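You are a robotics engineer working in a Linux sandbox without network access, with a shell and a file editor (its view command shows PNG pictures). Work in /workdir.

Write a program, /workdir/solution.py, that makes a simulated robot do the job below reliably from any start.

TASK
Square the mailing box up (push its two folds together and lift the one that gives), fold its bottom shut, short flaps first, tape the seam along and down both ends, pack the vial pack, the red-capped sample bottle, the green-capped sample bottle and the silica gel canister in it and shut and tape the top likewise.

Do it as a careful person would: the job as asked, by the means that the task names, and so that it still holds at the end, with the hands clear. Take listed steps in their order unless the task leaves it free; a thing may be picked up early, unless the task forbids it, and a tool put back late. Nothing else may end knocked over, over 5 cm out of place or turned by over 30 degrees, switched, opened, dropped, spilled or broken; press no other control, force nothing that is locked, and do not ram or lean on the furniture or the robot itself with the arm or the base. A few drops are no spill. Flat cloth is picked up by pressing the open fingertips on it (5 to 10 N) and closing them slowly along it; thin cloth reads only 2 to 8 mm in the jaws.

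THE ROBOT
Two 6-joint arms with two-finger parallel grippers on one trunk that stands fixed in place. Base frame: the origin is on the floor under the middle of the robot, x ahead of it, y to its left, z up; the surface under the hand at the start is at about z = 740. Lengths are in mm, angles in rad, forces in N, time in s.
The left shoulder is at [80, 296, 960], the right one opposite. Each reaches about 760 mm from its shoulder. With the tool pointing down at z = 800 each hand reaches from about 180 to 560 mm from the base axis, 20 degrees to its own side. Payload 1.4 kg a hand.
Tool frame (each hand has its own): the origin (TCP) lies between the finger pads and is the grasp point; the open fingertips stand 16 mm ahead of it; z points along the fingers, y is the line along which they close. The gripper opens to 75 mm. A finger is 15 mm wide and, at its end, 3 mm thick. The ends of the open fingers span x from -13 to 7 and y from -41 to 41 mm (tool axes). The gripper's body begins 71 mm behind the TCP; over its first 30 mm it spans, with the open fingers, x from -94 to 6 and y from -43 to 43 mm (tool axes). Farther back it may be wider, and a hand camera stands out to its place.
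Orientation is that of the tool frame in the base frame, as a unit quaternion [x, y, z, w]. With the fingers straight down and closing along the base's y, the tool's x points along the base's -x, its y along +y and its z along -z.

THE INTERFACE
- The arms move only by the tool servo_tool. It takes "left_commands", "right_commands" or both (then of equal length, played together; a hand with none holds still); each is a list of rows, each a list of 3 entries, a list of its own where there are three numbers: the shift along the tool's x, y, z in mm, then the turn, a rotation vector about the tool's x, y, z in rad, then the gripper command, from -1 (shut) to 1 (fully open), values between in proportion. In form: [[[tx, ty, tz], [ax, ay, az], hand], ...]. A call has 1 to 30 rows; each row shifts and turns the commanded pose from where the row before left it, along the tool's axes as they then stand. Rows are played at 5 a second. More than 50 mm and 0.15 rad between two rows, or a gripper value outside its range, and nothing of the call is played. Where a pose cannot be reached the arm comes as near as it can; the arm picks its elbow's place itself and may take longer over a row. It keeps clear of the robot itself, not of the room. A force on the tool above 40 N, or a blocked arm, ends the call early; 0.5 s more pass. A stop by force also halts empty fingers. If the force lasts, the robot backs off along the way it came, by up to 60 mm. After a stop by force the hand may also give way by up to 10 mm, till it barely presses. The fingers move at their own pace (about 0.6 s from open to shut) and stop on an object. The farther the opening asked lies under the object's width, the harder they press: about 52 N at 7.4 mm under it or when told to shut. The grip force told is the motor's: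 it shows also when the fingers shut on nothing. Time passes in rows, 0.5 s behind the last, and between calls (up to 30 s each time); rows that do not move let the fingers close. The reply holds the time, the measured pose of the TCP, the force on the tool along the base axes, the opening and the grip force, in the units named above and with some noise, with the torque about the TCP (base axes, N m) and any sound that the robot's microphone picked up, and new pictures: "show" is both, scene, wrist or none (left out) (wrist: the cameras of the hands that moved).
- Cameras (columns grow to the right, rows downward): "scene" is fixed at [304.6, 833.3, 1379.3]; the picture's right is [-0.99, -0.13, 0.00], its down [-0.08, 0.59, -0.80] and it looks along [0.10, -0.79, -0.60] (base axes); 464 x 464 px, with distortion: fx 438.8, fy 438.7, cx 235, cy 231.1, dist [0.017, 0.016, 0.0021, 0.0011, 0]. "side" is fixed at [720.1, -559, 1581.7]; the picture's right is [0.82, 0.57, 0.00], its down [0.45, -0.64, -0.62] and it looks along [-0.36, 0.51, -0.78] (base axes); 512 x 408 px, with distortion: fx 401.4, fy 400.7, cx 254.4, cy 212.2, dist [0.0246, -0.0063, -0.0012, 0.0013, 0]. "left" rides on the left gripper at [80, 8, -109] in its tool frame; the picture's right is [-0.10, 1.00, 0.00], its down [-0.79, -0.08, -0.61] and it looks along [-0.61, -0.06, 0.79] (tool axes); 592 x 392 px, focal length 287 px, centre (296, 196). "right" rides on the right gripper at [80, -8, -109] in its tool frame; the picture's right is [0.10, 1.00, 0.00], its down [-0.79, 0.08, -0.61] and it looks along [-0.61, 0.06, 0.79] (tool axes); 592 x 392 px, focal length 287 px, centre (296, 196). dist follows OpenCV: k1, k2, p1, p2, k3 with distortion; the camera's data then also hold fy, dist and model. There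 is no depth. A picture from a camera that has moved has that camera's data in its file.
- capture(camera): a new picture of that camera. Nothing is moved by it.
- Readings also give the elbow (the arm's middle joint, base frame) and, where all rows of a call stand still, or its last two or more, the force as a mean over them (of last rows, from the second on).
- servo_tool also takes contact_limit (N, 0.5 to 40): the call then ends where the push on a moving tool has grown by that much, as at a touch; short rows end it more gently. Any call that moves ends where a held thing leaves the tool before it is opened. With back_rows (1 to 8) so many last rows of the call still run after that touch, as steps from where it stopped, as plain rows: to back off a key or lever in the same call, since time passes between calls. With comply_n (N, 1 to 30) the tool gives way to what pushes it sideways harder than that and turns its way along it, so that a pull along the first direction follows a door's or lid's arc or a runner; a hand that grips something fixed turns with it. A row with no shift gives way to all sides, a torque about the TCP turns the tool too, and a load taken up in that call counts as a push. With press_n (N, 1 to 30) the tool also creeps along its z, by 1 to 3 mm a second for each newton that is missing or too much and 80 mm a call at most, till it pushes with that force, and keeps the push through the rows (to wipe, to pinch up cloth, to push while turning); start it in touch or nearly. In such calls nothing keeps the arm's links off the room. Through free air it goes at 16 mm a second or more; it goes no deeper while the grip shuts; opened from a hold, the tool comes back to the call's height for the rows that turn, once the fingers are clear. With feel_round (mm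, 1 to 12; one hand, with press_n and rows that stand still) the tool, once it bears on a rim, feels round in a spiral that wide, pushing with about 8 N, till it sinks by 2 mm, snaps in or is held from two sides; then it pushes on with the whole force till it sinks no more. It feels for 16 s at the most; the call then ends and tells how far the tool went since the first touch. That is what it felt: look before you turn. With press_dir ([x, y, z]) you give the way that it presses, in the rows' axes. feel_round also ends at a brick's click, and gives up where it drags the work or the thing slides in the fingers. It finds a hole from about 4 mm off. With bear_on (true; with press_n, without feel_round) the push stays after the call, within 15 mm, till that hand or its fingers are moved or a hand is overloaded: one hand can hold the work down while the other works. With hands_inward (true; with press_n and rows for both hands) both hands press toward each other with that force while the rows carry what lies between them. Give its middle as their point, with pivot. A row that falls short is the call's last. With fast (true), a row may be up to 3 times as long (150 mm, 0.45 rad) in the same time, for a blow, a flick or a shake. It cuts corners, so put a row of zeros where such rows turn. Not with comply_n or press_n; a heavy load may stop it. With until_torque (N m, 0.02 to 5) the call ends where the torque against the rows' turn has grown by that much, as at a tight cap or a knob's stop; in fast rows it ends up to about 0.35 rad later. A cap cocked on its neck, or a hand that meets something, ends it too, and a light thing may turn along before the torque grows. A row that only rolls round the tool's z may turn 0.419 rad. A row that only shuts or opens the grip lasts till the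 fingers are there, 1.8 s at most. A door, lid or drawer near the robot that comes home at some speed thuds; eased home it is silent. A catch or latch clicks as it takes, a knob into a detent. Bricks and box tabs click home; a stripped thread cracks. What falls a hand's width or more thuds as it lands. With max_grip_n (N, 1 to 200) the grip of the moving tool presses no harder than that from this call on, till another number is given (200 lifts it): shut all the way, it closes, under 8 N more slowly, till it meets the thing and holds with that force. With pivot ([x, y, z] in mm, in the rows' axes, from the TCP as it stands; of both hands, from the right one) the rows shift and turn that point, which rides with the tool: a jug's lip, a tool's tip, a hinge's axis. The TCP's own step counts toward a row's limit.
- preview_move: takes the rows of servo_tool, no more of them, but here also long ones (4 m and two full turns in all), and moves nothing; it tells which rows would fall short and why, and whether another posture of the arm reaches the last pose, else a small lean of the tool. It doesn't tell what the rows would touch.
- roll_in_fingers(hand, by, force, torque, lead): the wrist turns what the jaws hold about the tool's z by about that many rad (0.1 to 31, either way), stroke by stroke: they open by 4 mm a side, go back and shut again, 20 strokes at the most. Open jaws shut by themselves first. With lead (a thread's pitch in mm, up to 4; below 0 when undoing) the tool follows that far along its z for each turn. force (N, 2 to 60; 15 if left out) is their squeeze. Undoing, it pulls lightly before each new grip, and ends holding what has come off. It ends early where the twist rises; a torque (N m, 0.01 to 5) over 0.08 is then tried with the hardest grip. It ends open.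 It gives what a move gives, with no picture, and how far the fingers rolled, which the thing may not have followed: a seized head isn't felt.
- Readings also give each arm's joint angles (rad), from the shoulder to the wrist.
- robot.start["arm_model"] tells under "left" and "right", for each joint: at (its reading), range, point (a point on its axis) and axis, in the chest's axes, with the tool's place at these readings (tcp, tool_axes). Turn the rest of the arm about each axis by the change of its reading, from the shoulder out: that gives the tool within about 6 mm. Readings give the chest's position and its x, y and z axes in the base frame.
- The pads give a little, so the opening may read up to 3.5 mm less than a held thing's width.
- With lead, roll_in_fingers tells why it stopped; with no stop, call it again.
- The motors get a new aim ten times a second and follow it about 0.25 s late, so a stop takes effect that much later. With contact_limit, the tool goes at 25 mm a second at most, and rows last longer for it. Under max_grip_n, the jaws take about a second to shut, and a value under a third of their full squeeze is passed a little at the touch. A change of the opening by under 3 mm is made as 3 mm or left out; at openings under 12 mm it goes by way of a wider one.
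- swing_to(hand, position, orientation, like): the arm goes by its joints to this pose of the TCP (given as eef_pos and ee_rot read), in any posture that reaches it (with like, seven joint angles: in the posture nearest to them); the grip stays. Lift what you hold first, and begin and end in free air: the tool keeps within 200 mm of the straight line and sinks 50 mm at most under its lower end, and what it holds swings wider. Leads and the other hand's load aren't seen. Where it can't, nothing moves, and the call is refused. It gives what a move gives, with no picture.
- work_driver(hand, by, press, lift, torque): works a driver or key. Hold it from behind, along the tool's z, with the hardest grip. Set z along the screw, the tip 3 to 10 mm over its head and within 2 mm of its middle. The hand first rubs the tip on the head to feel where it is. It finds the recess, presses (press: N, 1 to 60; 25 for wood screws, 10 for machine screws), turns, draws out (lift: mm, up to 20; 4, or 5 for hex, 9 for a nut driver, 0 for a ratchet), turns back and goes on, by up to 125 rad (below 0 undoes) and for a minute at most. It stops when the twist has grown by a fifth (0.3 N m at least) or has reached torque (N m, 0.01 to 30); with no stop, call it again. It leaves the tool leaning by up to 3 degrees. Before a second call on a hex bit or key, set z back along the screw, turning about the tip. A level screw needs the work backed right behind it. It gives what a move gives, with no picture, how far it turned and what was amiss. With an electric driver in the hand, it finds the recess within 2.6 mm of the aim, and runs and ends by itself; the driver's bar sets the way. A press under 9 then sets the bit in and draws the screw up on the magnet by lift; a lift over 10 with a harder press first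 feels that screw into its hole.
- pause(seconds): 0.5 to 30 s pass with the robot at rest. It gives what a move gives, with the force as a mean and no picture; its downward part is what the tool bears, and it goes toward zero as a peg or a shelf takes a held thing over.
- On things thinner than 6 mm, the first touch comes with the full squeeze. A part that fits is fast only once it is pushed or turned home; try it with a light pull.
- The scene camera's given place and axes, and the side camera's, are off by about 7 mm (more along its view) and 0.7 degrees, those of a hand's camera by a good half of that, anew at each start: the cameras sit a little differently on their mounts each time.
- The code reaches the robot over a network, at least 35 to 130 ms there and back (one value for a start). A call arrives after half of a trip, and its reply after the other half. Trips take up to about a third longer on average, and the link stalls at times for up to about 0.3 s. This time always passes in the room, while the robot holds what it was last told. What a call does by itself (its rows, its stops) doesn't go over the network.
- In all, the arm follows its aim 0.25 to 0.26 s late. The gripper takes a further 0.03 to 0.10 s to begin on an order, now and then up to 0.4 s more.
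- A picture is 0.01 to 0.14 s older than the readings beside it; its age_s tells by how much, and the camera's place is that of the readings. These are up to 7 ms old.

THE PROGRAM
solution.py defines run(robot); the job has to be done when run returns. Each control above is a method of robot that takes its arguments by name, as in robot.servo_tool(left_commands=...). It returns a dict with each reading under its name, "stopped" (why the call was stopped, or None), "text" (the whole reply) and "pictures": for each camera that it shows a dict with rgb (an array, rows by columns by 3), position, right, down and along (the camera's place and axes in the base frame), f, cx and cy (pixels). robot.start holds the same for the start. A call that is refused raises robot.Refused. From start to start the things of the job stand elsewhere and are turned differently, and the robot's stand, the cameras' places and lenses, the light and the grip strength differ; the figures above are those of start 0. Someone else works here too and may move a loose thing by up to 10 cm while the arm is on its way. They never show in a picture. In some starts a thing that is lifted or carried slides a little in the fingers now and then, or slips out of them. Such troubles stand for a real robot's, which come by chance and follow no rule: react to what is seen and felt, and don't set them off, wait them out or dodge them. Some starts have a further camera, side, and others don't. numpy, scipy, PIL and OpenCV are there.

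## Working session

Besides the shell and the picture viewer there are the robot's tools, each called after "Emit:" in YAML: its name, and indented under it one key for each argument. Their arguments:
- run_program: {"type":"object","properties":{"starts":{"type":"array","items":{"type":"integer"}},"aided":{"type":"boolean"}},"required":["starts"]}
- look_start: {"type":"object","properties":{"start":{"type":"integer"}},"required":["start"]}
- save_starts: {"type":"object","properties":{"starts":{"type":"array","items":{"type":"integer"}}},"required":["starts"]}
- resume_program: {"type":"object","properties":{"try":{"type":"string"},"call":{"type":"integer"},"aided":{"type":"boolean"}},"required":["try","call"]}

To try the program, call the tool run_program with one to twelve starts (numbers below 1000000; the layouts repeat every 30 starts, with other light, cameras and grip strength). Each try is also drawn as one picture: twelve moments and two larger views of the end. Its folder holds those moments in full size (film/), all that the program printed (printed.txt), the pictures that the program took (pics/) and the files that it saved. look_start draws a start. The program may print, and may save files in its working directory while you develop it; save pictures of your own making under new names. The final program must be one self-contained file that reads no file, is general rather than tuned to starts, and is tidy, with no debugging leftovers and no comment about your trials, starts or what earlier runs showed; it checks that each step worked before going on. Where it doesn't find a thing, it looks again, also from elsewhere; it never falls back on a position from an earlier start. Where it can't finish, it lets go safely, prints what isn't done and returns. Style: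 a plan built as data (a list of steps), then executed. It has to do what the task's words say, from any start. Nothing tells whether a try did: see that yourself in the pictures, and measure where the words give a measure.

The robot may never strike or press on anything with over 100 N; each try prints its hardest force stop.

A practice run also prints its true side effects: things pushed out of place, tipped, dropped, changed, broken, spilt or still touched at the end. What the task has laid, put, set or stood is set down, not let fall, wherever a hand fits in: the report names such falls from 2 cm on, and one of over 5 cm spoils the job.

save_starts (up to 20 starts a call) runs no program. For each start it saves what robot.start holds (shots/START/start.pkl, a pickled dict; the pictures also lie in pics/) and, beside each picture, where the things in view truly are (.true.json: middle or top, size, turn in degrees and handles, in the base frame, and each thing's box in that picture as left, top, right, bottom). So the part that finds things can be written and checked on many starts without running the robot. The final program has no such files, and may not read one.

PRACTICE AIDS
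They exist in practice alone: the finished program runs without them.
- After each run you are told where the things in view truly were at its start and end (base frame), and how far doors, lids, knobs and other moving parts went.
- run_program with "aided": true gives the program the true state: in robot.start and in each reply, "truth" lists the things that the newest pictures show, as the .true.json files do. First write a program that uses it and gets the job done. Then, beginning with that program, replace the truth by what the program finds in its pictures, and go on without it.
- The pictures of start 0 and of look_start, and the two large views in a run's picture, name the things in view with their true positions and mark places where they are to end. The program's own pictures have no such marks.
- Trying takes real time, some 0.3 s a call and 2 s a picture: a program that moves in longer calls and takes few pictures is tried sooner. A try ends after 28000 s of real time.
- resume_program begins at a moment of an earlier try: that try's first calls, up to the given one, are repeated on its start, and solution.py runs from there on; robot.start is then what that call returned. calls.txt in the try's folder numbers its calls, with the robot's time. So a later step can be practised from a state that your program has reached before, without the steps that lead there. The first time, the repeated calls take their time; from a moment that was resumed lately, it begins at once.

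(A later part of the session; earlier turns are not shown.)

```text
truly, at the start (base frame, mm): mailing box middle [493.0, 33.0, 742.0], turned -77.0 degrees; vial pack middle [559.0, 294.0, 759.0], turned -172.0 degrees; mailing box inside top [450.0, 24.0, 828.0], turned -77.0 degrees; red-capped sample bottle middle [336.0, -287.0, 775.0], turned -86.0 degrees; green-capped sample bottle middle [517.0, 371.0, 775.0], turned 166.0 degrees; silica gel canister middle [383.0, 214.0, 761.0], turned 37.0 degrees; mailing box front bottom flap middle [402.0, 13.0, 742.0], turned to 0.0 degrees (shut 90.0, open 0.0); mailing box back bottom flap middle [439.0, -153.0, 752.0], turned to 0.0 degrees (shut 90.0, open 0.0); mailing box left bottom flap middle [398.0, 48.0, 749.0], turned to 0.0 degrees (shut 90.0, open 0.0); mailing box back wall middle [530.0, -133.0, 752.0], turned to 178.0 degrees (shut 90.0, open 0.0); mailing box left wall middle [486.0, 68.0, 749.0], turned to 2.0 degrees (shut 90.0, open 0.0); mailing box front top flap middle [585.0, 54.0, 742.0], turned to 0.0 degrees (shut 90.0, open 0.0); mailing box left top flap middle [574.0, 87.0, 749.0], turned to 0.0 degrees (shut 90.0, open 0.0); mailing box back top flap middle [622.0, -112.0, 752.0], turned to 0.0 degrees (shut 90.0, open 0.0)
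truly, at the end (base frame, mm): mailing box middle [504.0, -87.0, 792.0], turned -59.0 degrees; red-capped sample bottle middle [431.0, -113.0, 780.0], turned 32.0 degrees; silica gel canister middle [430.0, -156.0, 766.0], turned -4.0 degrees; mailing box back top flap middle [395.0, -160.0, 843.0], turned to 90.1 degrees (shut 90.0, open 0.0); mailing box right top flap middle [470.0, -203.0, 838.0], turned to 91.4 degrees (shut 90.0, open 0.0); mailing box back wall middle [358.0, -182.0, 792.0], turned to 92.2 degrees (shut 90.0, open 0.0); mailing box front top flap middle [467.0, -109.0, 843.0], turned to 90.4 degrees (shut 90.0, open 0.0); mailing box left top flap middle [391.0, -66.0, 835.0], turned to 95.5 degrees (shut 90.0, open 0.0); mailing box right wall middle [494.0, -239.0, 792.0], turned to 87.8 degrees (shut 90.0, open 0.0); mailing box left wall middle [368.0, -30.0, 792.0], turned to 87.8 degrees (shut 90.0, open 0.0); mailing box right bottom flap middle [470.0, -203.0, 745.0], turned to 89.7 degrees (shut 90.0, open 0.0)
truly, parts that move: mailing box front bottom flap turns from 90 (shut) to 0 (open) degrees: 0 at the start, -0.3 to 90.4 on the way, 90 at the end; mailing box back bottom flap turns from 90 (shut) to 0 (open) degrees: 0 at the start, -15.7 to 90.3 on the way, 90 at the end; mailing box left bottom flap turns from 90 (shut) to 0 (open) degrees: 0 at the start, 0 to 154.5 on the way, 89.7 at the end; mailing box back wall turns from 90 (shut) to 0 (open) degrees: 178 at the start, 45 to 178 on the way, 92.2 at the end; mailing box left wall turns from 90 (shut) to 0 (open) degrees: 2 at the start, 2 to 135 on the way, 87.8 at the end; mailing box front top flap turns from 90 (shut) to 0 (open) degrees: 0 at the start, -15.5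 to 90.4 on the way, 90.4 at the end; mailing box left top flap turns from 90 (shut) to 0 (open) degrees: 0 at the start, 0 to 156.9 on the way, 95.5 at the end; mailing box back top flap turns from 90 (shut) to 0 (open) degrees: 0 at the start, 0 to 90.3 on the way, 90.1 at the end
The box is packed, shut and taped.
real 1842 s 89 pics

start 107: the program ran to its end; ended at 1128 s after 577 calls; force stops 0; side effects: none; picture: runs/084_start107/film.png
truly, at the start (base frame, mm): vial pack middle [351.0, 168.0, 759.0], turned 63.0 degrees; mailing box inside top [320.0, -20.0, 828.0], turned -94.0 degrees; red-capped sample bottle middle [293.0, -354.0, 775.0], turned -71.0 degrees; green-capped sample bottle middle [342.0, 255.0, 775.0], turned 164.0 degrees; silica gel canister middle [578.0, 84.0, 761.0], turned -38.0 degrees; mailing box front bottom flap middle [270.0, -17.0, 742.0], turned to 0.0 degrees (shut 90.0, open 0.0); mailing box back bottom flap middle [259.0, -186.0, 752.0], turned to 0.0 degrees (shut 90.0, open 0.0); mailing box left bottom flap middle [277.0, 18.0, 749.0], turned to 0.0 degrees (shut 90.0, open 0.0); mailing box left wall middle [366.0, 12.0, 749.0], turned to 2.0 degrees (shut 90.0, open 0.0); mailing box back wall middle [353.0, -192.0, 752.0], turned to 178.0 degrees (shut 90.0, open 0.0); mailing box right bottom flap middle [261.0, -221.0, 745.0], turned to -0.0 degrees (shut 90.0, open 0.0); mailing box right wall middle [350.0, -228.0, 745.0], turned to 2.0 degrees (shut 90.0, open 0.0); mailing box left top flap middle [456.0, 6.0, 749.0], turned to 0.0 degrees (shut 90.0, open 0.0); mailing box front top flap middle [458.0, -29.0, 742.0], turned to 0.0 degrees (shut 90.0, open 0.0); mailing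 box back top flap middle [446.0, -199.0, 752.0], turned to 0.0 degrees (shut 90.0, open 0.0); mailing box right top flap middle [440.0, -233.0, 745.0], turned to -0.0 degrees (shut 90.0, open 0.0)
truly, at the end (base frame, mm): mailing box middle [497.0, -96.0, 792.0], turned -60.0 degrees; mailing box back top flap middle [387.0, -167.0, 843.0], turned to 90.2 degrees (shut 90.0, open 0.0); mailing box right top flap middle [461.0, -211.0, 836.0], turned to 94.0 degrees (shut 90.0, open 0.0); mailing box back wall middle [349.0, -188.0, 792.0], turned to 92.2 degrees (shut 90.0, open 0.0); mailing box front top flap middle [459.0, -118.0, 843.0], turned to 90.4 degrees (shut 90.0, open 0.0); mailing box left top flap middle [385.0, -73.0, 835.0], turned to 95.7 degrees (shut 90.0, open 0.0); mailing box right wall middle [484.0, -248.0, 792.0], turned to 87.8 degrees (shut 90.0, open 0.0); mailing box left wall middle [362.0, -37.0, 792.0], turned to 87.8 degrees (shut 90.0, open 0.0)
truly, parts that move: mailing box front bottom flap turns from 90 (shut) to 0 (open) degrees: 0 at the start, -1.5 to 90.4 on the way, 90 at the end; mailing box back bottom flap turns from 90 (shut) to 0 (open) degrees: 0 at the start, -15.5 to 90.3 on the way, 90 at the end; mailing box left bottom flap turns from 90 (shut) to 0 (open) degrees: 0 at the start, 0 to 158.5 on the way, 89.7 at the end; mailing box left wall turns from 90 (shut) to 0 (open) degrees: 2 at the start, 2 to 135 on the way, 87.8 at the end; mailing box back wall turns from 90 (shut) to 0 (open) degrees: 178 at the start, 45 to 178 on the way, 92.2 at the end; mailing box right bottom flap turns from 90 (shut) to 0 (open) degrees: -0 at the start, -0 to 150 on the way, 89.7 at the end; mailing box right wall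 turns from 90 (shut) to 0 (open) degrees: 2 at the start, 2 to 135 on the way, 87.8 at the end; mailing box left top flap turns from 90 (shut) to 0 (open) degrees: 0 at the start, 0 to 157.3 on the way, 95.7 at the end
The box is packed, shut and taped.
real 1833 s 101 pics

start 108: the program ran to its end; ended at 1156 s after 574 calls; force stops 0; side effects: none; picture: runs/084_start108/film.png
truly, at the start (base frame, mm): mailing box middle [510.0, 46.0, 742.0], turned -87.0 degrees; vial pack middle [542.0, 305.0, 759.0], turned 179.0 degrees; mailing box inside top [465.0, 44.0, 828.0], turned -87.0 degrees; red-capped sample bottle middle [423.0, -270.0, 775.0], turned 53.0 degrees; green-capped sample bottle middle [663.0, 296.0, 775.0], turned 58.0 degrees; silica gel canister middle [445.0, 225.0, 761.0], turned 28.0 degrees; mailing box back bottom flap middle [425.0, -129.0, 752.0], turned to 0.0 degrees (shut 90.0, open 0.0); mailing box front bottom flap middle [416.0, 41.0, 742.0], turned to 0.0 degrees (shut 90.0, open 0.0); mailing box right bottom flap middle [430.0, -164.0, 745.0], turned to -0.0 degrees (shut 90.0, open 0.0); mailing box left bottom flap middle [418.0, 76.0, 749.0], turned to 0.0 degrees (shut 90.0, open 0.0); mailing box back wall middle [518.0, -124.0, 752.0], turned to 178.0 degrees (shut 90.0, open 0.0); mailing box right wall middle [520.0, -159.0, 745.0], turned to 2.0 degrees (shut 90.0, open 0.0); mailing box left wall middle [508.0, 81.0, 749.0], turned to 2.0 degrees (shut 90.0, open 0.0); mailing box left top flap middle [598.0, 86.0, 749.0], turned to 0.0 degrees (shut 90.0, open 0.0); mailing box back top flap middle [612.0, -119.0, 752.0], turned to 0.0 degrees (shut 90.0, open 0.0); mailing box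 right top flap middle [610.0, -154.0, 745.0], turned to -0.0 degrees (shut 90.0, open 0.0)
truly, at the end (base frame, mm): mailing box middle [494.0, -92.0, 792.0], turned -59.0 degrees; mailing box back top flap middle [385.0, -165.0, 843.0], turned to 89.9 degrees (shut 90.0, open 0.0); mailing box right top flap middle [460.0, -208.0, 837.0], turned to 92.5 degrees (shut 90.0, open 0.0); mailing box back wall middle [348.0, -187.0, 792.0], turned to 92.2 degrees (shut 90.0, open 0.0); mailing box left top flap middle [382.0, -71.0, 835.0], turned to 95.0 degrees (shut 90.0, open 0.0); mailing box front top flap middle [457.0, -115.0, 843.0], turned to 90.4 degrees (shut 90.0, open 0.0); mailing box right wall middle [483.0, -244.0, 792.0], turned to 87.8 degrees (shut 90.0, open 0.0); mailing box left wall middle [358.0, -35.0, 792.0], turned to 87.8 degrees (shut 90.0, open 0.0); blue tape gun middle [463.0, -381.0, 769.0], turned -2.0 degrees
truly, parts that move: mailing box back bottom flap turns from 90 (shut) to 0 (open) degrees: 0 at the start, -16 to 90.4 on the way, 90 at the end; mailing box front bottom flap turns from 90 (shut) to 0 (open) degrees: 0 at the start, 0 to 90.4 on the way, 90.1 at the end; mailing box right bottom flap turns from 90 (shut) to 0 (open) degrees: -0 at the start, -0 to 154 on the way, 89.7 at the end; mailing box left bottom flap turns from 90 (shut) to 0 (open) degrees: 0 at the start, 0 to 153.9 on the way, 89.7 at the end; mailing box back wall turns from 90 (shut) to 0 (open) degrees: 178 at the start, 45 to 178 on the way, 92.2 at the end; mailing box right wall turns from 90 (shut) to 0 (open) degrees: 2 at the start, 2 to 135 on the way, 87.8 at the end; mailing box left wall turns from 90 (shut) to 0 (open) degrees: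 2 at the start, 2 to 135 on the way, 87.8 at the end; mailing box left top flap turns from 90 (shut) to 0 (open) degrees: 0 at the start, 0 to 156.3 on the way, 95 at the end
The box is packed, shut and taped.
real 1912 s 103 pics

start 109: the program ran to its end; ended at 1340 s after 666 calls; force stops 0; side effects: none; picture: runs/084_start109/film.png
truly, at the start (base frame, mm): vial pack middle [387.0, 219.0, 759.0], turned 98.0 degrees; mailing box inside top [429.0, 6.0, 828.0], turned -96.0 degrees; red-capped sample bottle middle [301.0, -335.0, 775.0], turned 125.0 degrees; green-capped sample bottle middle [279.0, 212.0, 775.0], turned -74.0 degrees; silica gel canister middle [475.0, 181.0, 761.0], turned 164.0 degrees; mailing box back bottom flap middle [363.0, -158.0, 752.0], turned to 0.0 degrees (shut 90.0, open 0.0); mailing box left bottom flap middle [387.0, 45.0, 749.0], turned to 0.0 degrees (shut 90.0, open 0.0); mailing box front bottom flap middle [380.0, 11.0, 742.0], turned to 0.0 degrees (shut 90.0, open 0.0); mailing box right bottom flap middle [363.0, -194.0, 745.0], turned to -0.0 degrees (shut 90.0, open 0.0); mailing box left wall middle [477.0, 36.0, 749.0], turned to 2.0 degrees (shut 90.0, open 0.0); mailing box back wall middle [456.0, -168.0, 752.0], turned to 178.0 degrees (shut 90.0, open 0.0); mailing box right wall middle [452.0, -203.0, 745.0], turned to 2.0 degrees (shut 90.0, open 0.0); mailing box left top flap middle [566.0, 27.0, 749.0], turned to 0.0 degrees (shut 90.0, open 0.0); mailing box back top flap middle [549.0, -178.0, 752.0], turned to 0.0 degrees (shut 90.0, open 0.0); mailing box front top flap middle [567.0, -9.0, 742.0], turned to 0.0 degrees (shut 90.0, open 0.0); mailing box right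 top flap middle [542.0, -212.0, 745.0], turned to -0.0 degrees (shut 90.0, open 0.0)
truly, at the end (base frame, mm): mailing box middle [502.0, -81.0, 792.0], turned -57.0 degrees; mailing box back top flap middle [395.0, -157.0, 843.0], turned to 90.1 degrees (shut 90.0, open 0.0); mailing box right top flap middle [472.0, -198.0, 838.0], turned to 91.2 degrees (shut 90.0, open 0.0); mailing box back wall middle [359.0, -180.0, 792.0], turned to 92.2 degrees (shut 90.0, open 0.0); mailing box left top flap middle [389.0, -64.0, 835.0], turned to 95.7 degrees (shut 90.0, open 0.0); mailing box front top flap middle [465.0, -104.0, 843.0], turned to 90.4 degrees (shut 90.0, open 0.0); mailing box right wall middle [496.0, -233.0, 792.0], turned to 87.8 degrees (shut 90.0, open 0.0); mailing box left wall middle [364.0, -28.0, 792.0], turned to 87.8 degrees (shut 90.0, open 0.0); blue tape gun middle [509.0, -461.0, 769.0], turned 28.0 degrees
truly, parts that move: mailing box back bottom flap turns from 90 (shut) to 0 (open) degrees: 0 at the start, -16 to 90.3 on the way, 90 at the end; mailing box left bottom flap turns from 90 (shut) to 0 (open) degrees: 0 at the start, 0 to 154.2 on the way, 89.7 at the end; mailing box front bottom flap turns from 90 (shut) to 0 (open) degrees: 0 at the start, -1.6 to 90.4 on the way, 90.1 at the end; mailing box right bottom flap turns from 90 (shut) to 0 (open) degrees: -0 at the start, -0 to 151.9 on the way, 89.7 at the end; mailing box left wall turns from 90 (shut) to 0 (open) degrees: 2 at the start, 2 to 135 on the way, 87.8 at the end; mailing box back wall turns from 90 (shut) to 0 (open) degrees: 178 at the start, 45 to 178 on the way, 92.2 at the end; mailing box right wall turns from 90 (shut) to 0 (open) degrees: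 2 at the start, 2 to 135 on the way, 87.8 at the end; mailing box left top flap turns from 90 (shut) to 0 (open) degrees: 0 at the start, 0 to 157.2 on the way, 95.7 at the end
bottom: tape the seam: the flaps have sprung open
The box is packed, shut and taped.
real 2205 s 109 pics

start 110: the program ran to its end; ended at 1147 s after 569 calls; force stops 0; side effects: none; picture: runs/084_start110/film.png
truly, at the start (base frame, mm): mailing box middle [510.0, 55.0, 742.0], turned -90.0 degrees; vial pack middle [431.0, 339.0, 759.0], turned -53.0 degrees; mailing box inside top [465.0, 55.0, 828.0], turned -90.0 degrees; red-capped sample bottle middle [485.0, -280.0, 775.0], turned 120.0 degrees; green-capped sample bottle middle [642.0, 258.0, 775.0], turned -166.0 degrees; silica gel canister middle [406.0, 202.0, 761.0], turned -3.0 degrees; mailing box back bottom flap middle [416.0, -115.0, 752.0], turned to 0.0 degrees (shut 90.0, open 0.0); mailing box left bottom flap middle [420.0, 90.0, 749.0], turned to 0.0 degrees (shut 90.0, open 0.0); mailing box right bottom flap middle [420.0, -150.0, 745.0], turned to -0.0 degrees (shut 90.0, open 0.0); mailing box front bottom flap middle [416.0, 55.0, 742.0], turned to 0.0 degrees (shut 90.0, open 0.0); mailing box left wall middle [510.0, 90.0, 749.0], turned to 2.0 degrees (shut 90.0, open 0.0); mailing box back wall middle [510.0, -115.0, 752.0], turned to 178.0 degrees (shut 90.0, open 0.0); mailing box right wall middle [510.0, -150.0, 745.0], turned to 2.0 degrees (shut 90.0, open 0.0); mailing box left top flap middle [600.0, 90.0, 749.0], turned to 0.0 degrees (shut 90.0, open 0.0); mailing box front top flap middle [604.0, 55.0, 742.0], turned to 0.0 degrees (shut 90.0, open 0.0);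 mailing box back top flap middle [604.0, -115.0, 752.0], turned to 0.0 degrees (shut 90.0, open 0.0)
truly, at the end (base frame, mm): mailing box middle [511.0, -83.0, 792.0], turned -57.0 degrees; vial pack middle [483.0, -102.0, 766.0], turned -57.0 degrees; red-capped sample bottle middle [439.0, -114.0, 778.0], turned -119.0 degrees; green-capped sample bottle middle [401.0, -141.0, 778.0], turned 170.0 degrees; silica gel canister middle [440.0, -157.0, 766.0], turned -45.0 degrees; mailing box back top flap middle [406.0, -160.0, 843.0], turned to 89.9 degrees (shut 90.0, open 0.0); mailing box right top flap middle [482.0, -200.0, 837.0], turned to 92.7 degrees (shut 90.0, open 0.0); mailing box back wall middle [369.0, -184.0, 792.0], turned to 92.1 degrees (shut 90.0, open 0.0); mailing box left top flap middle [398.0, -67.0, 837.0], turned to 93.5 degrees (shut 90.0, open 0.0); mailing box front top flap middle [475.0, -107.0, 843.0], turned to 90.3 degrees (shut 90.0, open 0.0); mailing box right wall middle [507.0, -235.0, 792.0], turned to 87.9 degrees (shut 90.0, open 0.0); mailing box back bottom flap middle [406.0, -160.0, 742.0], turned to 90.0 degrees (shut 90.0, open 0.0); mailing box left wall middle [373.0, -32.0, 792.0], turned to 87.9 degrees (shut 90.0, open 0.0); mailing box right bottom flap middle [482.0, -200.0, 745.0], turned to 89.7 degrees (shut 90.0, open 0.0); mailing box left bottom flap middle [398.0, -67.0, 745.0], turned to 89.7 degrees (shut 90.0, open 0.0); mailing box front bottom flap middle [475.0, -107.0, 742.0], turned to 90.0 degrees (shut 90.0, open 0.0)
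truly, parts that move: mailing box back bottom flap turns from 90 (shut) to 0 (open) degrees: 0 at the start, -15.5 to 90.4 on the way, 90 at the end; mailing box left bottom flap turns from 90 (shut) to 0 (open) degrees: 0 at the start, 0 to 154.1 on the way, 89.7 at the end; mailing box right bottom flap turns from 90 (shut) to 0 (open) degrees: -0 at the start, -0 to 152.9 on the way, 89.7 at the end; mailing box front bottom flap turns from 90 (shut) to 0 (open) degrees: 0 at the start, -0.5 to 90.4 on the way, 90 at the end; mailing box left wall turns from 90 (shut) to 0 (open) degrees: 2 at the start, 2 to 135 on the way, 87.9 at the end; mailing box back wall turns from 90 (shut) to 0 (open) degrees: 178 at the start, 45 to 178 on the way, 92.1 at the end; mailing box right wall turns from 90 (shut) to 0 (open) degrees: 2 at the start, 2 to 135 on the way, 87.9 at the end; mailing box left top flap turns from 90 (shut) to 0 (open) degrees: 0 at the start, 0 to 153.9 on the way, 93.5 at the end
The box is packed, shut and taped.
real 1849 s 89 pics

start 112: the program ran to its end; ended at 1129 s after 546 calls; force stops 0; side effects: none; picture: runs/084_start112/film.png
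truly, at the start (base frame, mm): mailing box middle [458.0, 144.0, 742.0], turned -86.0 degrees; vial pack middle [572.0, 382.0, 759.0], turned 10.0 degrees; mailing box inside top [414.0, 141.0, 828.0], turned -86.0 degrees; red-capped sample bottle middle [357.0, -192.0, 775.0], turned 11.0 degrees; green-capped sample bottle middle [359.0, 326.0, 775.0], turned -171.0 degrees; silica gel canister middle [475.0, 359.0, 761.0], turned -99.0 degrees; mailing box back bottom flap middle [376.0, -32.0, 752.0], turned to 0.0 degrees (shut 90.0, open 0.0); mailing box left bottom flap middle [366.0, 173.0, 749.0], turned to 0.0 degrees (shut 90.0, open 0.0); mailing box right bottom flap middle [383.0, -67.0, 745.0], turned to -0.0 degrees (shut 90.0, open 0.0); mailing box front bottom flap middle [364.0, 137.0, 742.0], turned to 0.0 degrees (shut 90.0, open 0.0); mailing box left wall middle [456.0, 179.0, 749.0], turned to 2.0 degrees (shut 90.0, open 0.0); mailing box back wall middle [470.0, -25.0, 752.0], turned to 178.0 degrees (shut 90.0, open 0.0); mailing box right wall middle [472.0, -61.0, 745.0], turned to 2.0 degrees (shut 90.0, open 0.0); mailing box left top flap middle [545.0, 185.0, 749.0], turned to 0.0 degrees (shut 90.0, open 0.0); mailing box back top flap middle [563.0, -19.0, 752.0], turned to 0.0 degrees (shut 90.0, open 0.0); mailing box front top flap middle [552.0, 150.0, 742.0], turned to 0.0 degrees (shut 90.0, open 0.0)
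truly, at the end (base frame, mm): mailing box middle [495.0, -93.0, 792.0], turned -59.0 degrees; vial pack middle [466.0, -112.0, 766.0], turned -58.0 degrees; green-capped sample bottle middle [380.0, -149.0, 778.0], turned 136.0 degrees; silica gel canister middle [419.0, -164.0, 766.0], turned -165.0 degrees; mailing box back top flap middle [387.0, -165.0, 843.0], turned to 90.0 degrees (shut 90.0, open 0.0); mailing box right top flap middle [462.0, -208.0, 838.0], turned to 91.8 degrees (shut 90.0, open 0.0); mailing box back wall middle [350.0, -188.0, 792.0], turned to 92.2 degrees (shut 90.0, open 0.0); mailing box left top flap middle [383.0, -72.0, 835.0], turned to 95.0 degrees (shut 90.0, open 0.0); mailing box front top flap middle [458.0, -115.0, 843.0], turned to 90.4 degrees (shut 90.0, open 0.0); mailing box right wall middle [485.0, -244.0, 792.0], turned to 87.8 degrees (shut 90.0, open 0.0); mailing box back bottom flap middle [387.0, -165.0, 742.0], turned to 90.0 degrees (shut 90.0, open 0.0); mailing box left wall middle [360.0, -36.0, 792.0], turned to 87.8 degrees (shut 90.0, open 0.0); mailing box right bottom flap middle [462.0, -208.0, 745.0], turned to 89.7 degrees (shut 90.0, open 0.0); mailing box left bottom flap middle [383.0, -72.0, 745.0], turned to 89.7 degrees (shut 90.0, open 0.0); mailing box front bottom flap middle [458.0, -115.0, 742.0], turned to 90.0 degrees (shut 90.0, open 0.0); blue tape gun middle [513.0, -378.0, 769.0], turned -2.0 degrees
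truly, parts that move: mailing box back bottom flap turns from 90 (shut) to 0 (open) degrees: 0 at the start, -15.2 to 90.4 on the way, 90 at the end; mailing box left bottom flap turns from 90 (shut) to 0 (open) degrees: 0 at the start, 0 to 156.3 on the way, 89.7 at the end; mailing box right bottom flap turns from 90 (shut) to 0 (open) degrees: -0 at the start, -0 to 153.4 on the way, 89.7 at the end; mailing box front bottom flap turns from 90 (shut) to 0 (open) degrees: 0 at the start, -1.5 to 90.4 on the way, 90 at the end; mailing box left wall turns from 90 (shut) to 0 (open) degrees: 2 at the start, 2 to 135 on the way, 87.8 at the end; mailing box back wall turns from 90 (shut) to 0 (open) degrees: 178 at the start, 45 to 178 on the way, 92.2 at the end; mailing box right wall turns from 90 (shut) to 0 (open) degrees: 2 at the start, 2 to 91.6 on the way, 87.8 at the end; mailing box left top flap turns from 90 (shut) to 0 (open) degrees: 0 at the start, 0 to 156.3 on the way, 95 at the end
The box is packed, shut and taped.
real 1807 s 91 pics

start 113: the program ran to its end; ended at 1185 s after 594 calls; force stops 0; side effects: none; picture: runs/084_start113/film.png
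truly, at the start (base frame, mm): vial pack middle [369.0, 324.0, 759.0], turned -168.0 degrees; mailing box inside top [539.0, 57.0, 828.0], turned -167.0 degrees; red-capped sample bottle middle [424.0, -290.0, 775.0], turned 141.0 degrees; green-capped sample bottle middle [309.0, 234.0, 775.0], turned -157.0 degrees; silica gel canister middle [505.0, 249.0, 761.0], turned -23.0 degrees; blue tape gun middle [424.0, -406.0, 769.0], turned 2.0 degrees; mailing box back bottom flap middle [363.0, 67.0, 752.0], turned to 0.0 degrees (shut 90.0, open 0.0); mailing box front bottom flap middle [528.0, 105.0, 742.0], turned to 0.0 degrees (shut 90.0, open 0.0); mailing box back wall middle [383.0, -25.0, 752.0], turned to 178.0 degrees (shut 90.0, open 0.0); mailing box left bottom flap middle [563.0, 109.0, 749.0], turned to 0.0 degrees (shut 90.0, open 0.0); mailing box right top flap middle [369.0, -120.0, 745.0], turned to -0.0 degrees (shut 90.0, open 0.0); mailing box back top flap middle [404.0, -116.0, 752.0], turned to 0.0 degrees (shut 90.0, open 0.0); mailing box left wall middle [583.0, 21.0, 749.0], turned to 2.0 degrees (shut 90.0, open 0.0)
truly, at the end (base frame, mm): mailing box middle [487.0, -91.0, 792.0], turned -60.0 degrees; mailing box back top flap middle [377.0, -162.0, 843.0], turned to 89.9 degrees (shut 90.0, open 0.0); mailing box right top flap middle [452.0, -206.0, 838.0], turned to 91.5 degrees (shut 90.0, open 0.0); mailing box back wall middle [340.0, -183.0, 792.0], turned to 92.1 degrees (shut 90.0, open 0.0); mailing box front top flap middle [450.0, -113.0, 843.0], turned to 90.4 degrees (shut 90.0, open 0.0); mailing box left top flap middle [375.0, -68.0, 834.0], turned to 96.2 degrees (shut 90.0, open 0.0); mailing box right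 wall middle [474.0, -243.0, 792.0], turned to 87.9 degrees (shut 90.0, open 0.0); mailing box left wall middle [352.0, -32.0, 792.0], turned to 87.9 degrees (shut 90.0, open 0.0); blue tape gun middle [423.0, -407.0, 769.0], turned 3.0 degrees
truly, parts that move: mailing box back bottom flap turns from 90 (shut) to 0 (open) degrees: 0 at the start, -15.8 to 90.3 on the way, 90 at the end; mailing box front bottom flap turns from 90 (shut) to 0 (open) degrees: 0 at the start, -1.9 to 90.4 on the way, 90 at the end; mailing box back wall turns from 90 (shut) to 0 (open) degrees: 178 at the start, 45 to 178 on the way, 92.1 at the end; mailing box left bottom flap turns from 90 (shut) to 0 (open) degrees: 0 at the start, 0 to 157.5 on the way, 89.7 at the end; mailing box right top flap turns from 90 (shut) to 0 (open) degrees: -0 at the start, -0 to 149.7 on the way, 91.5 at the end; mailing box back top flap turns from 90 (shut) to 0 (open) degrees: 0 at the start, 0 to 90.3 on the way, 89.9 at the end; mailing box left wall turns from 90 (shut) to 0 (open) degrees: 2 at the start, 2 to 135 on the way, 87.9 at the end; mailing box right wall turns from 90 (shut) to 0 (open) degrees: 2 at the start, 2 to 135 on the way, 87.9 at the end
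The box is packed, shut and taped.
real 1949 s 101 pics

start 114: the program ran to its end; ended at 1099 s after 539 calls; force stops 0; side effects: none; picture: runs/084_start114/film.png
truly, at the start (base frame, mm): mailing box middle [444.0, 116.0, 742.0], turned -90.0 degrees; vial pack middle [426.0, 388.0, 759.0], turned 87.0 degrees; mailing box inside top [400.0, 116.0, 828.0], turned -90.0 degrees; red-capped sample bottle middle [418.0, -282.0, 775.0], turned -168.0 degrees; green-capped sample bottle middle [521.0, 278.0, 775.0], turned 31.0 degrees; silica gel canister middle [550.0, 389.0, 761.0], turned 48.0 degrees; mailing box back bottom flap middle [351.0, -54.0, 752.0], turned to 0.0 degrees (shut 90.0, open 0.0); mailing box right bottom flap middle [355.0, -89.0, 745.0], turned to -0.0 degrees (shut 90.0, open 0.0); mailing box back wall middle [445.0, -54.0, 752.0], turned to 178.0 degrees (shut 90.0, open 0.0); mailing box front bottom flap middle [351.0, 116.0, 742.0], turned to 0.0 degrees (shut 90.0, open 0.0); mailing box left bottom flap middle [355.0, 151.0, 749.0], turned to 0.0 degrees (shut 90.0, open 0.0); mailing box right wall middle [445.0, -89.0, 745.0], turned to 2.0 degrees (shut 90.0, open 0.0); mailing box left wall middle [444.0, 151.0, 749.0], turned to 2.0 degrees (shut 90.0, open 0.0); mailing box back top flap middle [538.0, -54.0, 752.0], turned to 0.0 degrees (shut 90.0, open 0.0); mailing box right top flap middle [535.0, -89.0, 745.0], turned to -0.0 degrees (shut 90.0, open 0.0); mailing box left top flap middle [534.0, 151.0, 749.0], turned to 0.0 degrees (shut 90.0, open 0.0)
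truly, at the end (base frame, mm): mailing box middle [498.0, -93.0, 792.0], turned -56.0 degrees; vial pack middle [472.0, -116.0, 764.0], turned -54.0 degrees; mailing box back top flap middle [394.0, -171.0, 843.0], turned to 89.9 degrees (shut 90.0, open 0.0); mailing box right top flap middle [471.0, -210.0, 836.0], turned to 94.2 degrees (shut 90.0, open 0.0); mailing box back wall middle [358.0, -196.0, 792.0], turned to 92.2 degrees (shut 90.0, open 0.0); mailing box left top flap middle [385.0, -78.0, 835.0], turned to 95.0 degrees (shut 90.0, open 0.0); mailing box front top flap middle [462.0, -117.0, 843.0], turned to 90.4 degrees (shut 90.0, open 0.0); mailing box right wall middle [496.0, -245.0, 792.0], turned to 87.8 degrees (shut 90.0, open 0.0); mailing box back bottom flap middle [394.0, -171.0, 742.0], turned to 90.0 degrees (shut 90.0, open 0.0); mailing box left wall middle [360.0, -44.0, 792.0], turned to 87.8 degrees (shut 90.0, open 0.0)
truly, parts that move: mailing box back bottom flap turns from 90 (shut) to 0 (open) degrees: 0 at the start, -15 to 90.3 on the way, 90 at the end; mailing box right bottom flap turns from 90 (shut) to 0 (open) degrees: -0 at the start, -0 to 150.9 on the way, 89.7 at the end; mailing box back wall turns from 90 (shut) to 0 (open) degrees: 178 at the start, 45 to 178 on the way, 92.2 at the end; mailing box front bottom flap turns from 90 (shut) to 0 (open) degrees: 0 at the start, -2.9 to 90.4 on the way, 90 at the end; mailing box left bottom flap turns from 90 (shut) to 0 (open) degrees: 0 at the start, 0 to 156.9 on the way, 89.7 at the end; mailing box right wall turns from 90 (shut) to 0 (open) degrees: 2 at the start, 2 to 135 on the way, 87.8 at the end; mailing box left wall turns from 90 (shut) to 0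 (open) degrees: 2 at the start, 2 to 135 on the way, 87.8 at the end; mailing box back top flap turns from 90 (shut) to 0 (open) degrees: 0 at the start, 0 to 90.4 on the way, 89.9 at the end
The box is packed, shut and taped.
real 1831 s 91 pics

start 116: the program ran to its end; ended at 1451 s after 702 calls; force stops 0; side effects: none; picture: runs/084_start116/film.png
truly, at the start (base frame, mm): mailing box middle [502.0, -148.0, 742.0], turned -82.0 degrees; vial pack middle [540.0, 140.0, 759.0], turned -32.0 degrees; mailing box inside top [458.0, -154.0, 828.0], turned -82.0 degrees; red-capped sample bottle middle [297.0, -369.0, 775.0], turned -127.0 degrees; green-capped sample bottle middle [582.0, 48.0, 775.0], turned 75.0 degrees; silica gel canister middle [456.0, 276.0, 761.0], turned -167.0 degrees; mailing box front bottom flap middle [409.0, -161.0, 742.0], turned to 0.0 degrees (shut 90.0, open 0.0); mailing box left bottom flap middle [408.0, -126.0, 749.0], turned to 0.0 degrees (shut 90.0, open 0.0); mailing box back bottom flap middle [434.0, -329.0, 752.0], turned to 0.0 degrees (shut 90.0, open 0.0); mailing box right bottom flap middle [443.0, -364.0, 745.0], turned to -0.0 degrees (shut 90.0, open 0.0); mailing box left wall middle [497.0, -113.0, 749.0], turned to 2.0 degrees (shut 90.0, open 0.0); mailing box back wall middle [527.0, -316.0, 752.0], turned to 178.0 degrees (shut 90.0, open 0.0); mailing box right wall middle [532.0, -351.0, 745.0], turned to 2.0 degrees (shut 90.0, open 0.0); mailing box left top flap middle [586.0, -100.0, 749.0], turned to 0.0 degrees (shut 90.0, open 0.0); mailing box front top flap middle [595.0, -134.0, 742.0], turned to 0.0 degrees (shut 90.0, open 0.0); mailing box back top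 flap middle [620.0, -302.0, 752.0], turned to 0.0 degrees (shut 90.0, open 0.0)
truly, at the end (base frame, mm): mailing box middle [498.0, -95.0, 792.0], turned -60.0 degrees; green-capped sample bottle middle [387.0, -151.0, 778.0], turned 78.0 degrees; mailing box back top flap middle [389.0, -166.0, 843.0], turned to 89.9 degrees (shut 90.0, open 0.0); mailing box right top flap middle [463.0, -210.0, 839.0], turned to 90.4 degrees (shut 90.0, open 0.0); mailing box back wall middle [351.0, -188.0, 792.0], turned to 92.2 degrees (shut 90.0, open 0.0); mailing box left top flap middle [387.0, -72.0, 838.0], turned to 92.1 degrees (shut 90.0, open 0.0); mailing box front top flap middle [461.0, -117.0, 843.0], turned to 90.3 degrees (shut 90.0, open 0.0); mailing box right wall middle [486.0, -247.0, 792.0], turned to 87.8 degrees (shut 90.0, open 0.0); mailing box left wall middle [364.0, -36.0, 792.0], turned to 87.8 degrees (shut 90.0, open 0.0)
truly, parts that move: mailing box front bottom flap turns from 90 (shut) to 0 (open) degrees: 0 at the start, 0 to 90.3 on the way, 90 at the end; mailing box left bottom flap turns from 90 (shut) to 0 (open) degrees: 0 at the start, 0 to 151 on the way, 89.7 at the end; mailing box back bottom flap turns from 90 (shut) to 0 (open) degrees: 0 at the start, -16.4 to 90.3 on the way, 89.9 at the end; mailing box right bottom flap turns from 90 (shut) to 0 (open) degrees: -0 at the start, -0 to 147.3 on the way, 89.7 at the end; mailing box left wall turns from 90 (shut) to 0 (open) degrees: 2 at the start, 2 to 135 on the way, 87.8 at the end; mailing box back wall turns from 90 (shut) to 0 (open) degrees: 178 at the start, 45 to 178 on the way, 92.2 at the end; mailing box right wall turns from 90 (shut) to 0 (open) degrees: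 2 at the start, 2 to 135 on the way, 87.8 at the end; mailing box left top flap turns from 90 (shut) to 0 (open) degrees: 0 at the start, 0 to 151.7 on the way, 92.1 at the end
top: tape the seam: the roller does not get round the edge
top: tape the seam: the gun does not sit in the hand as it should
The box is packed, shut and taped.
real 2403 s 119 pics
```

```bash
cd /workdir; python3 tmp/ends.py 84:97 84:103 84:105 84:106 84:107 84:108 84:109 84:110 84:112 84:113 84:114 84:116
```

```text
(no output)
```

View /workdir/tmp/m.png

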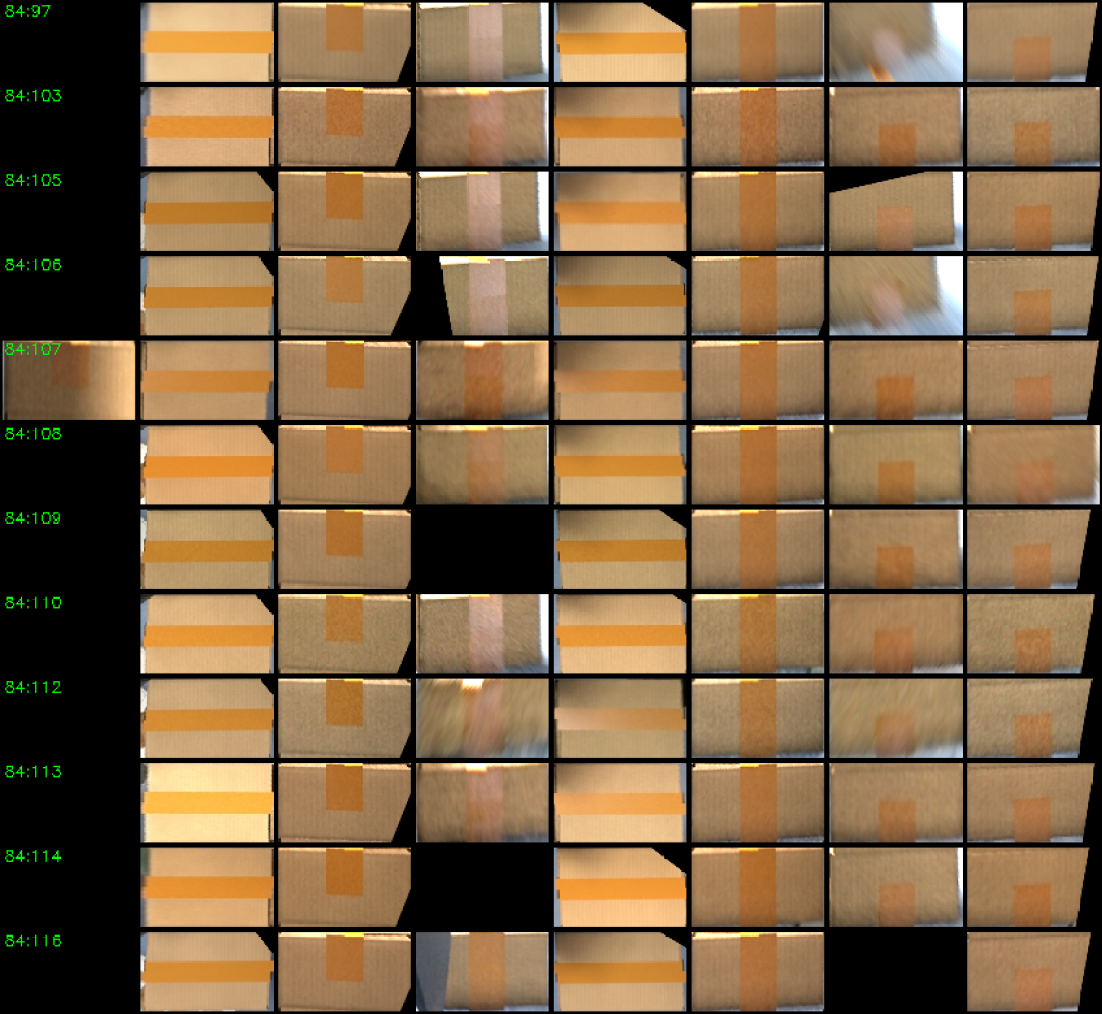

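```bash
cd /workdir; awk '/bottom: fold the near/{f=1} f{print} /sprung open/{c=1} c&&/held/{exit}' runs/084_start109/dev.txt | cut -c1-150 | sed 's/box \[[^]]*\] az[0-9-]* sh[0-9]*//' | head -60
```

```text
[202 t409] bottom: fold the near   fl[46. 92. 47. 92.] err[-1.  4. -0.] 0.5 bbf=47 lbf=94 fbf=48 rbf=92 lw=88
[205 t416] look 130 0.56 [-4.7  3.1  1.8]  fl[46. 92. 47. 92.] err[-1.  4. -0.] 0.5 bbf=47 lbf=94 fbf=48 rbf=92 lw=8
[218 t442] held  fl[90. 92. 90. 92.] err[-2.  4. -0.] 0.5 bbf=90 lbf=94 fbf=90 rbf=92 lw=88
  -185 30 -35 0 0 [-184.    0.   32.] [-188.    0.   34.] l-36 sk2 ti0 
  -165 4 -40 0 0 [-166.   -0.   10.] [-169.    2.   12.] l-40 sk0 ti-0 
[222 t448] lane -3.4 seam 2.5 -0.010 roller 6.8 50  fl[90. 92. 90. 92.] err[-2.  4. -0.] 0.5 bbf=90 lbf=94 fbf=90 rb
  -162 -62 -40 0 0 [-162.   -4.  -56.] [-164.    1.  -54.] l-41 sk-1 ti-0 
  -152 -62 -40 0 0 [-150.   -1.  -63.] [-151.    4.  -60.] l-42 sk-1 ti1 
  -136 -62 -40 2 2 [-133.   -3.  -54.] [-136.    1.  -52.] l-42 sk-1 ti-0 
  -133 -62 -40 4 2 [-131.   -3.  -53.] [-137.    1.  -52.] l-40 sk0 ti-0 
  -131 -46 -40 4 2 [-131.   -4.  -42.] [-137.   -0.  -42.] l-40 sk1 ti0 r
  -131 -30 -40 4 2 [-130.   -6.  -26.] [-137.   -2.  -25.] l-40 sk1 ti0 r
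  -130 -14 -40 4 2 [-130.   -6.  -11.] [-137.   -1.  -11.] l-40 sk0 ti0 r
  -130 -3 -38 3 2 [-124.   -2.    7.] [-129.    5.    9.] l-40 sk-1 ti0 r
  -130 1 -38 3 2 [-115.    1.   12.] [-119.    4.   14.] l-40 sk-1 ti1 
  -108 12 -32 2 -5 [-113.   -4.   10.] [-117.    3.   13.] l-29 sk-0 ti0 
  -95 10 -22 2 -7 [-97.  -7.  10.] [-99.  -4.  13.] l-21 sk0 ti-0 
  -78 10 -12 2 -8 [-70.  -3.   9.] [-73.   0.  13.] l-13 sk-0 ti1 r
  -60 9 -5 2 -9 [-53.  -3.   9.] [-54.   0.  14.] l-6 sk2 ti1 r
  -30 9 0 2 -8 [-20.  -5.   9.] [-22.  -1.  14.] l-1 sk-0 ti0 r
  0 9 5 2 -8 [10. -4.  9.] [ 7. -0. 13.] l5 sk-0 ti0 r
  30 9 10 2 -8 [40. -5.  9.] [38. -1. 13.] l10 sk2 ti0 r
  58 9 10 2 -8 [67. -4.  9.] [65. -1. 13.] l10 sk1 ti0 r
  82 9 15 2 -8 [95. -3.  9.] [92.  1. 14.] l15 sk1 ti0 r
  100 9 35 2 -7 [110.  -7.  10.] [107.  -3.  14.] l35 sk-0 ti0 r
  108 10 55 2 -6 [118.  -7.  11.] [116.  -3.  14.] l56 sk0 ti-0 
  112 11 68 2 -4 [121.  -6.  11.] [120.  -3.  14.] l69 sk0 ti-0 
  129 11 72 2 -4 [144.  -2. -11.] [144.   1.  -9.] l70 sk0 ti2 
  144 -12 74 -3 -2 [135.   8. -16.] [136.  11. -15.] l77 sk4 ti1 
  135 -16 74 -6 -2 [130.   1. -21.] [135.   5. -19.] l76 sk2 ti1 r
  130 -27 74 -6 -2 [128.  -2. -31.] [135.   1. -30.] l74 sk2 ti-0 
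  128 -38 74 -6 -2 [128.  -3. -40.] [135.   0. -37.] l74 sk2 ti-0 r
  128 -51 62 -6 -2 [125.  -5. -48.] [136.  -3. -47.] l64 sk4 ti0 
  125 -64 62 -6 -2 [125.  -6. -57.] [136.  -4. -55.] l63 sk3 ti-0 
  125 -62 50 -4 -2 [126.  -8. -62.] [135.  -4. -59.] l50 sk3 ti1 
  126 -62 40 -4 -2 [126.  -6. -61.] [136.  -3. -59.] l40 sk3 ti1 s
  170 -60 25 0 0 [172.  -4. -59.] [180.  -3. -56.] l24 sk5 ti-0 
  175 50 15 0 0 [177.  -6.  51.] [184.  -5.  54.] l15 sk4 ti0 
  0 90 0 0 0 [-1. -2. 90.] [ 9. 12. 92.] l-0 sk6 ti1 
bottom: tape the seam: the flaps have sprung open
[286 t584] look 130 0.57 [ 3.6 -3.5 -0.6]  fl[68. 92. 79. 92.] err[-1.  1. -0.] 0.0 bbf=90 lbf=94 fbf=90 rbf=92 lw=8
[299 t610] held  fl[90. 92. 90. 92.] err[-1.  1. -0.] 0.0 bbf=90 lbf=94 fbf=90 rbf=92 lw=88
```

```bash
cd /workdir; awk '/top: fold the near/{f=1} f{print}' runs/084_start116/dev.txt | cut -c1-170 | sed 's/box \[[^]]*\] az[0-9-]* sh[0-9]*//; s/bbf.*//' | head -64
```

```text
[476 t992] top: fold the near lon  fl[46. 92. 47. 92.] err[3. 3. 0.] -0.5 fbf=90 lbf=90 
[479 t999] look 130 0.56 [-3.  -5.6 -0.4]  fl[46. 92. 47. 92.] err[3. 3. 0.] -0.5 fbf=90 lbf=90 
[492 t1027] held  fl[90. 92. 90. 92.] err[ 3.  3. -0.] -0.5 fbf=90 lbf=90 
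  -185 30 -35 0 0 [-188.   -1.   35.] [-198.  -94.   49.] l-35 sk13 ti-19 
  -165 4 -40 0 0 [-164.   -1.   10.] [-168.   -7.    5.] l-40 sk-2 ti-0 
[496 t1032] lane 6.9 seam 0.0 -0.020 roller -5.2 52  fl[90. 92. 90. 92.] err[ 3.  3. -0.] -0.5 fbf=90 lbf=90 
  -162 -62 -40 0 0 [-162.    5.  -54.] [-162.   -4.  -58.] l-41 sk-1 ti1 
  -152 -62 -40 0 0 [-151.    8.  -61.] [-154.    2.  -64.] l-41 sk-2 ti1 
  -136 -62 -40 2 2 [-132.    6.  -49.] [-138.   -1.  -55.] l-40 sk-1 ti0 r
  -132 -62 -40 4 2 [-129.    4.  -47.] [-136.   -3.  -52.] l-40 sk-2 ti-1 
  -129 -46 -40 4 2 [-128.    4.  -39.] [-136.   -4.  -45.] l-39 sk0 ti1 s
  -128 -30 -40 4 2 [-128.    6.  -24.] [-137.   -2.  -30.] l-39 sk-0 ti1 r
  -128 -14 -40 4 2 [-128.    7.   -9.] [-137.    1.  -16.] l-39 sk-1 ti1 r
  -128 -1 -38 3 2 [-97.  15.  28.] [-102.    9.   24.] l-44 sk-3 ti2 r
  -108 28 -32 2 -5 [-96.  16.  17.] [-99.  10.  16.] l-31 sk-1 ti4 
  -95 17 -22 2 -7 [-92.  14.  13.] [-97.   8.  14.] l-21 sk2 ti3 r
  -78 13 -12 2 -8 [-58.   7.  11.] [-60.   2.  14.] l-14 sk-1 ti2 r
  -60 11 -5 2 -9 [-42.   5.  10.] [-46.  -1.  13.] l-5 sk-1 ti1 r
  -30 10 0 2 -8 [-17.   1.   9.] [-20.  -4.  13.] l1 sk-1 ti0 r
  0 9 5 2 -8 [12.  1.  9.] [10. -2. 14.] l5 sk-2 ti1 r
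  30 9 10 2 -8 [43.  2.  8.] [40. -1. 13.] l10 sk-1 ti1 r
  58 8 10 2 -8 [71.  4.  8.] [67.  1. 13.] l10 sk-1 ti1 r
  82 8 15 2 -8 [99.  3.  8.] [96.  2. 14.] l15 sk-1 ti1 r
  100 8 35 2 -7 [119.  -0.   8.] [117.  -2.  14.] l34 sk1 ti-0 r
  108 8 55 2 -6 [156.   3. -36.] [157.   1. -33.] l48 sk-2 ti2 
  112 -36 68 2 -4 [144.  -1. -79.] [147.  -4. -77.] l65 sk-1 ti1 
  152 -79 72 2 -4 [150.  -3. -83.] [152.  -5. -81.] l66 sk-1 ti-0 
  156 -79 72 2 -4 [150.  -3. -83.] [151.  -6. -80.] l66 sk-1 ti0 
  160 -79 72 2 -4 [150.  -3. -83.] [152.  -7. -81.] l66 sk-1 ti0 
  164 -79 72 2 -4 [150.  -3. -83.] [152.  -7. -81.] l66 sk-1 ti0 
  168 -79 72 2 -4 [150.  -3. -83.] [152.  -7. -81.] l66 sk-1 ti0 
  172 -79 72 2 -4 [150.  -3. -83.] [152.  -7. -81.] l66 sk-1 ti0 
  176 -79 72 2 -4 [150.  -3. -83.] [152.  -7. -81.] l66 sk-1 ti0 
  180 -79 72 2 -4 [150.  -3. -83.] [152.  -7. -80.] l66 sk-1 ti0 
  184 -79 72 2 -4 [150.  -3. -83.] [152.  -7. -80.] l66 sk-1 ti0 
  188 -79 72 2 -4 [150.  -3. -83.] [152.  -7. -80.] l66 sk-1 ti0 
  192 -79 72 2 -4 [150.  -3. -83.] [152.  -7. -80.] l66 sk-1 ti0 
  196 -79 72 2 -4 [150.  -3. -83.] [152.  -7. -80.] l66 sk-1 ti0 
top: tape the seam: the roller does not get round the edge
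[564 t1165] examined 54 [ 485.4 -422.6  740. ]  fl[75. 92. 68. 92.] err[ 3.  0. -0.] -0.3 fbf=90 lbf=90 
[567 t1173] look 130 0.56 [ 0.6 -1.5 -0.2]  fl[75. 92. 68. 92.] err[ 3.  0. -0.] -0.3 fbf=90 lbf=90 
[580 t1201] held  fl[90. 92. 90. 92.] err[ 3.  0. -0.] -0.3 fbf=90 lbf=90 
  -185 30 -35 0 0 [-186.    1.   36.] [-204. -141.   65.] l-36 sk19 ti-27 s
top: tape the seam: the gun does not sit in the hand as it should
[611 t1255] examined 54 [ 501.7 -416.4  740. ]  fl[93. 92. 90. 92.] err[ 2. -0. -0.] -0.4 fbf=90 lbf=90 
[614 t1263] look 130 0.56 [ 1.9 -1.8 -1. ]  fl[93. 92. 90. 92.] err[ 2. -0. -0.] -0.4 fbf=90 lbf=90 
[627 t1291] held  fl[90. 92. 90. 92.] err[ 2. -0. -0.] -0.4 fbf=90 lbf=90 
  -185 30 -35 0 0 [-188.   -0.   36.] [-188.   -5.   38.] l-35 sk-0 ti-1 
  -165 4 -40 0 0 [-168.    0.   11.] [-167.   -2.   14.] l-40 sk-1 ti0 
[631 t1295] lane -2.8 seam -1.0 0.005 roller 1.2 53  fl[90. 92. 90. 92.] err[ 2. -0. -0.] -0.4 fbf=90 lbf=90 
  -162 -62 -40 0 0 [-165.   -3.  -57.] [-163.   -2.  -54.] l-41 sk-2 ti0 
  -152 -62 -40 0 0 [-153.   -2.  -62.] [-151.   -5.  -60.] l-41 sk-1 ti1 
  -136 -62 -40 2 2 [-136.   -2.  -55.] [-136.   -4.  -53.] l-41 sk-1 ti0 
  -136 -62 -40 4 2 [-134.   -2.  -53.] [-136.   -4.  -51.] l-40 sk-1 ti0 r
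  -134 -46 -40 4 2 [-133.   -3.  -40.] [-136.   -5.  -40.] l-39 sk-1 ti0 s
  -133 -30 -40 4 2 [-133.   -3.  -25.] [-135.   -4.  -22.] l-40 sk-1 ti-0 
  -133 -14 -40 4 2 [-133.   -3.  -10.] [-135.   -5.   -7.] l-40 sk0 ti1 r
  -133 -2 -38 3 2 [-117.    1.   11.] [-118.   -1.   13.] l-42 sk-2 ti1 r
  -108 11 -32 2 -5 [-115.   -3.    9.] [-116.   -5.   14.] l-30 sk1 ti1 
  -95 9 -22 2 -7 [-103.   -6.    8.] [-103.   -6.   13.] l-21 sk-1 ti0 
  -78 8 -12 2 -8 [-69.  -1.   7.] [-67.  -3.  13.] l-15 sk-0 ti2 r
  -60 7 -5 2 -9 [-50.  -3.   6.] [-49.  -5.  13.] l-6 sk0 ti1 r
  -30 6 0 2 -8 [-19.  -3.   6.] [-15.  -4.  14.] l-1 sk1 ti1 r
  0 6 5 2 -8 [10. -3.  6.] [12. -2. 13.] l5 sk-2 ti1 r
```

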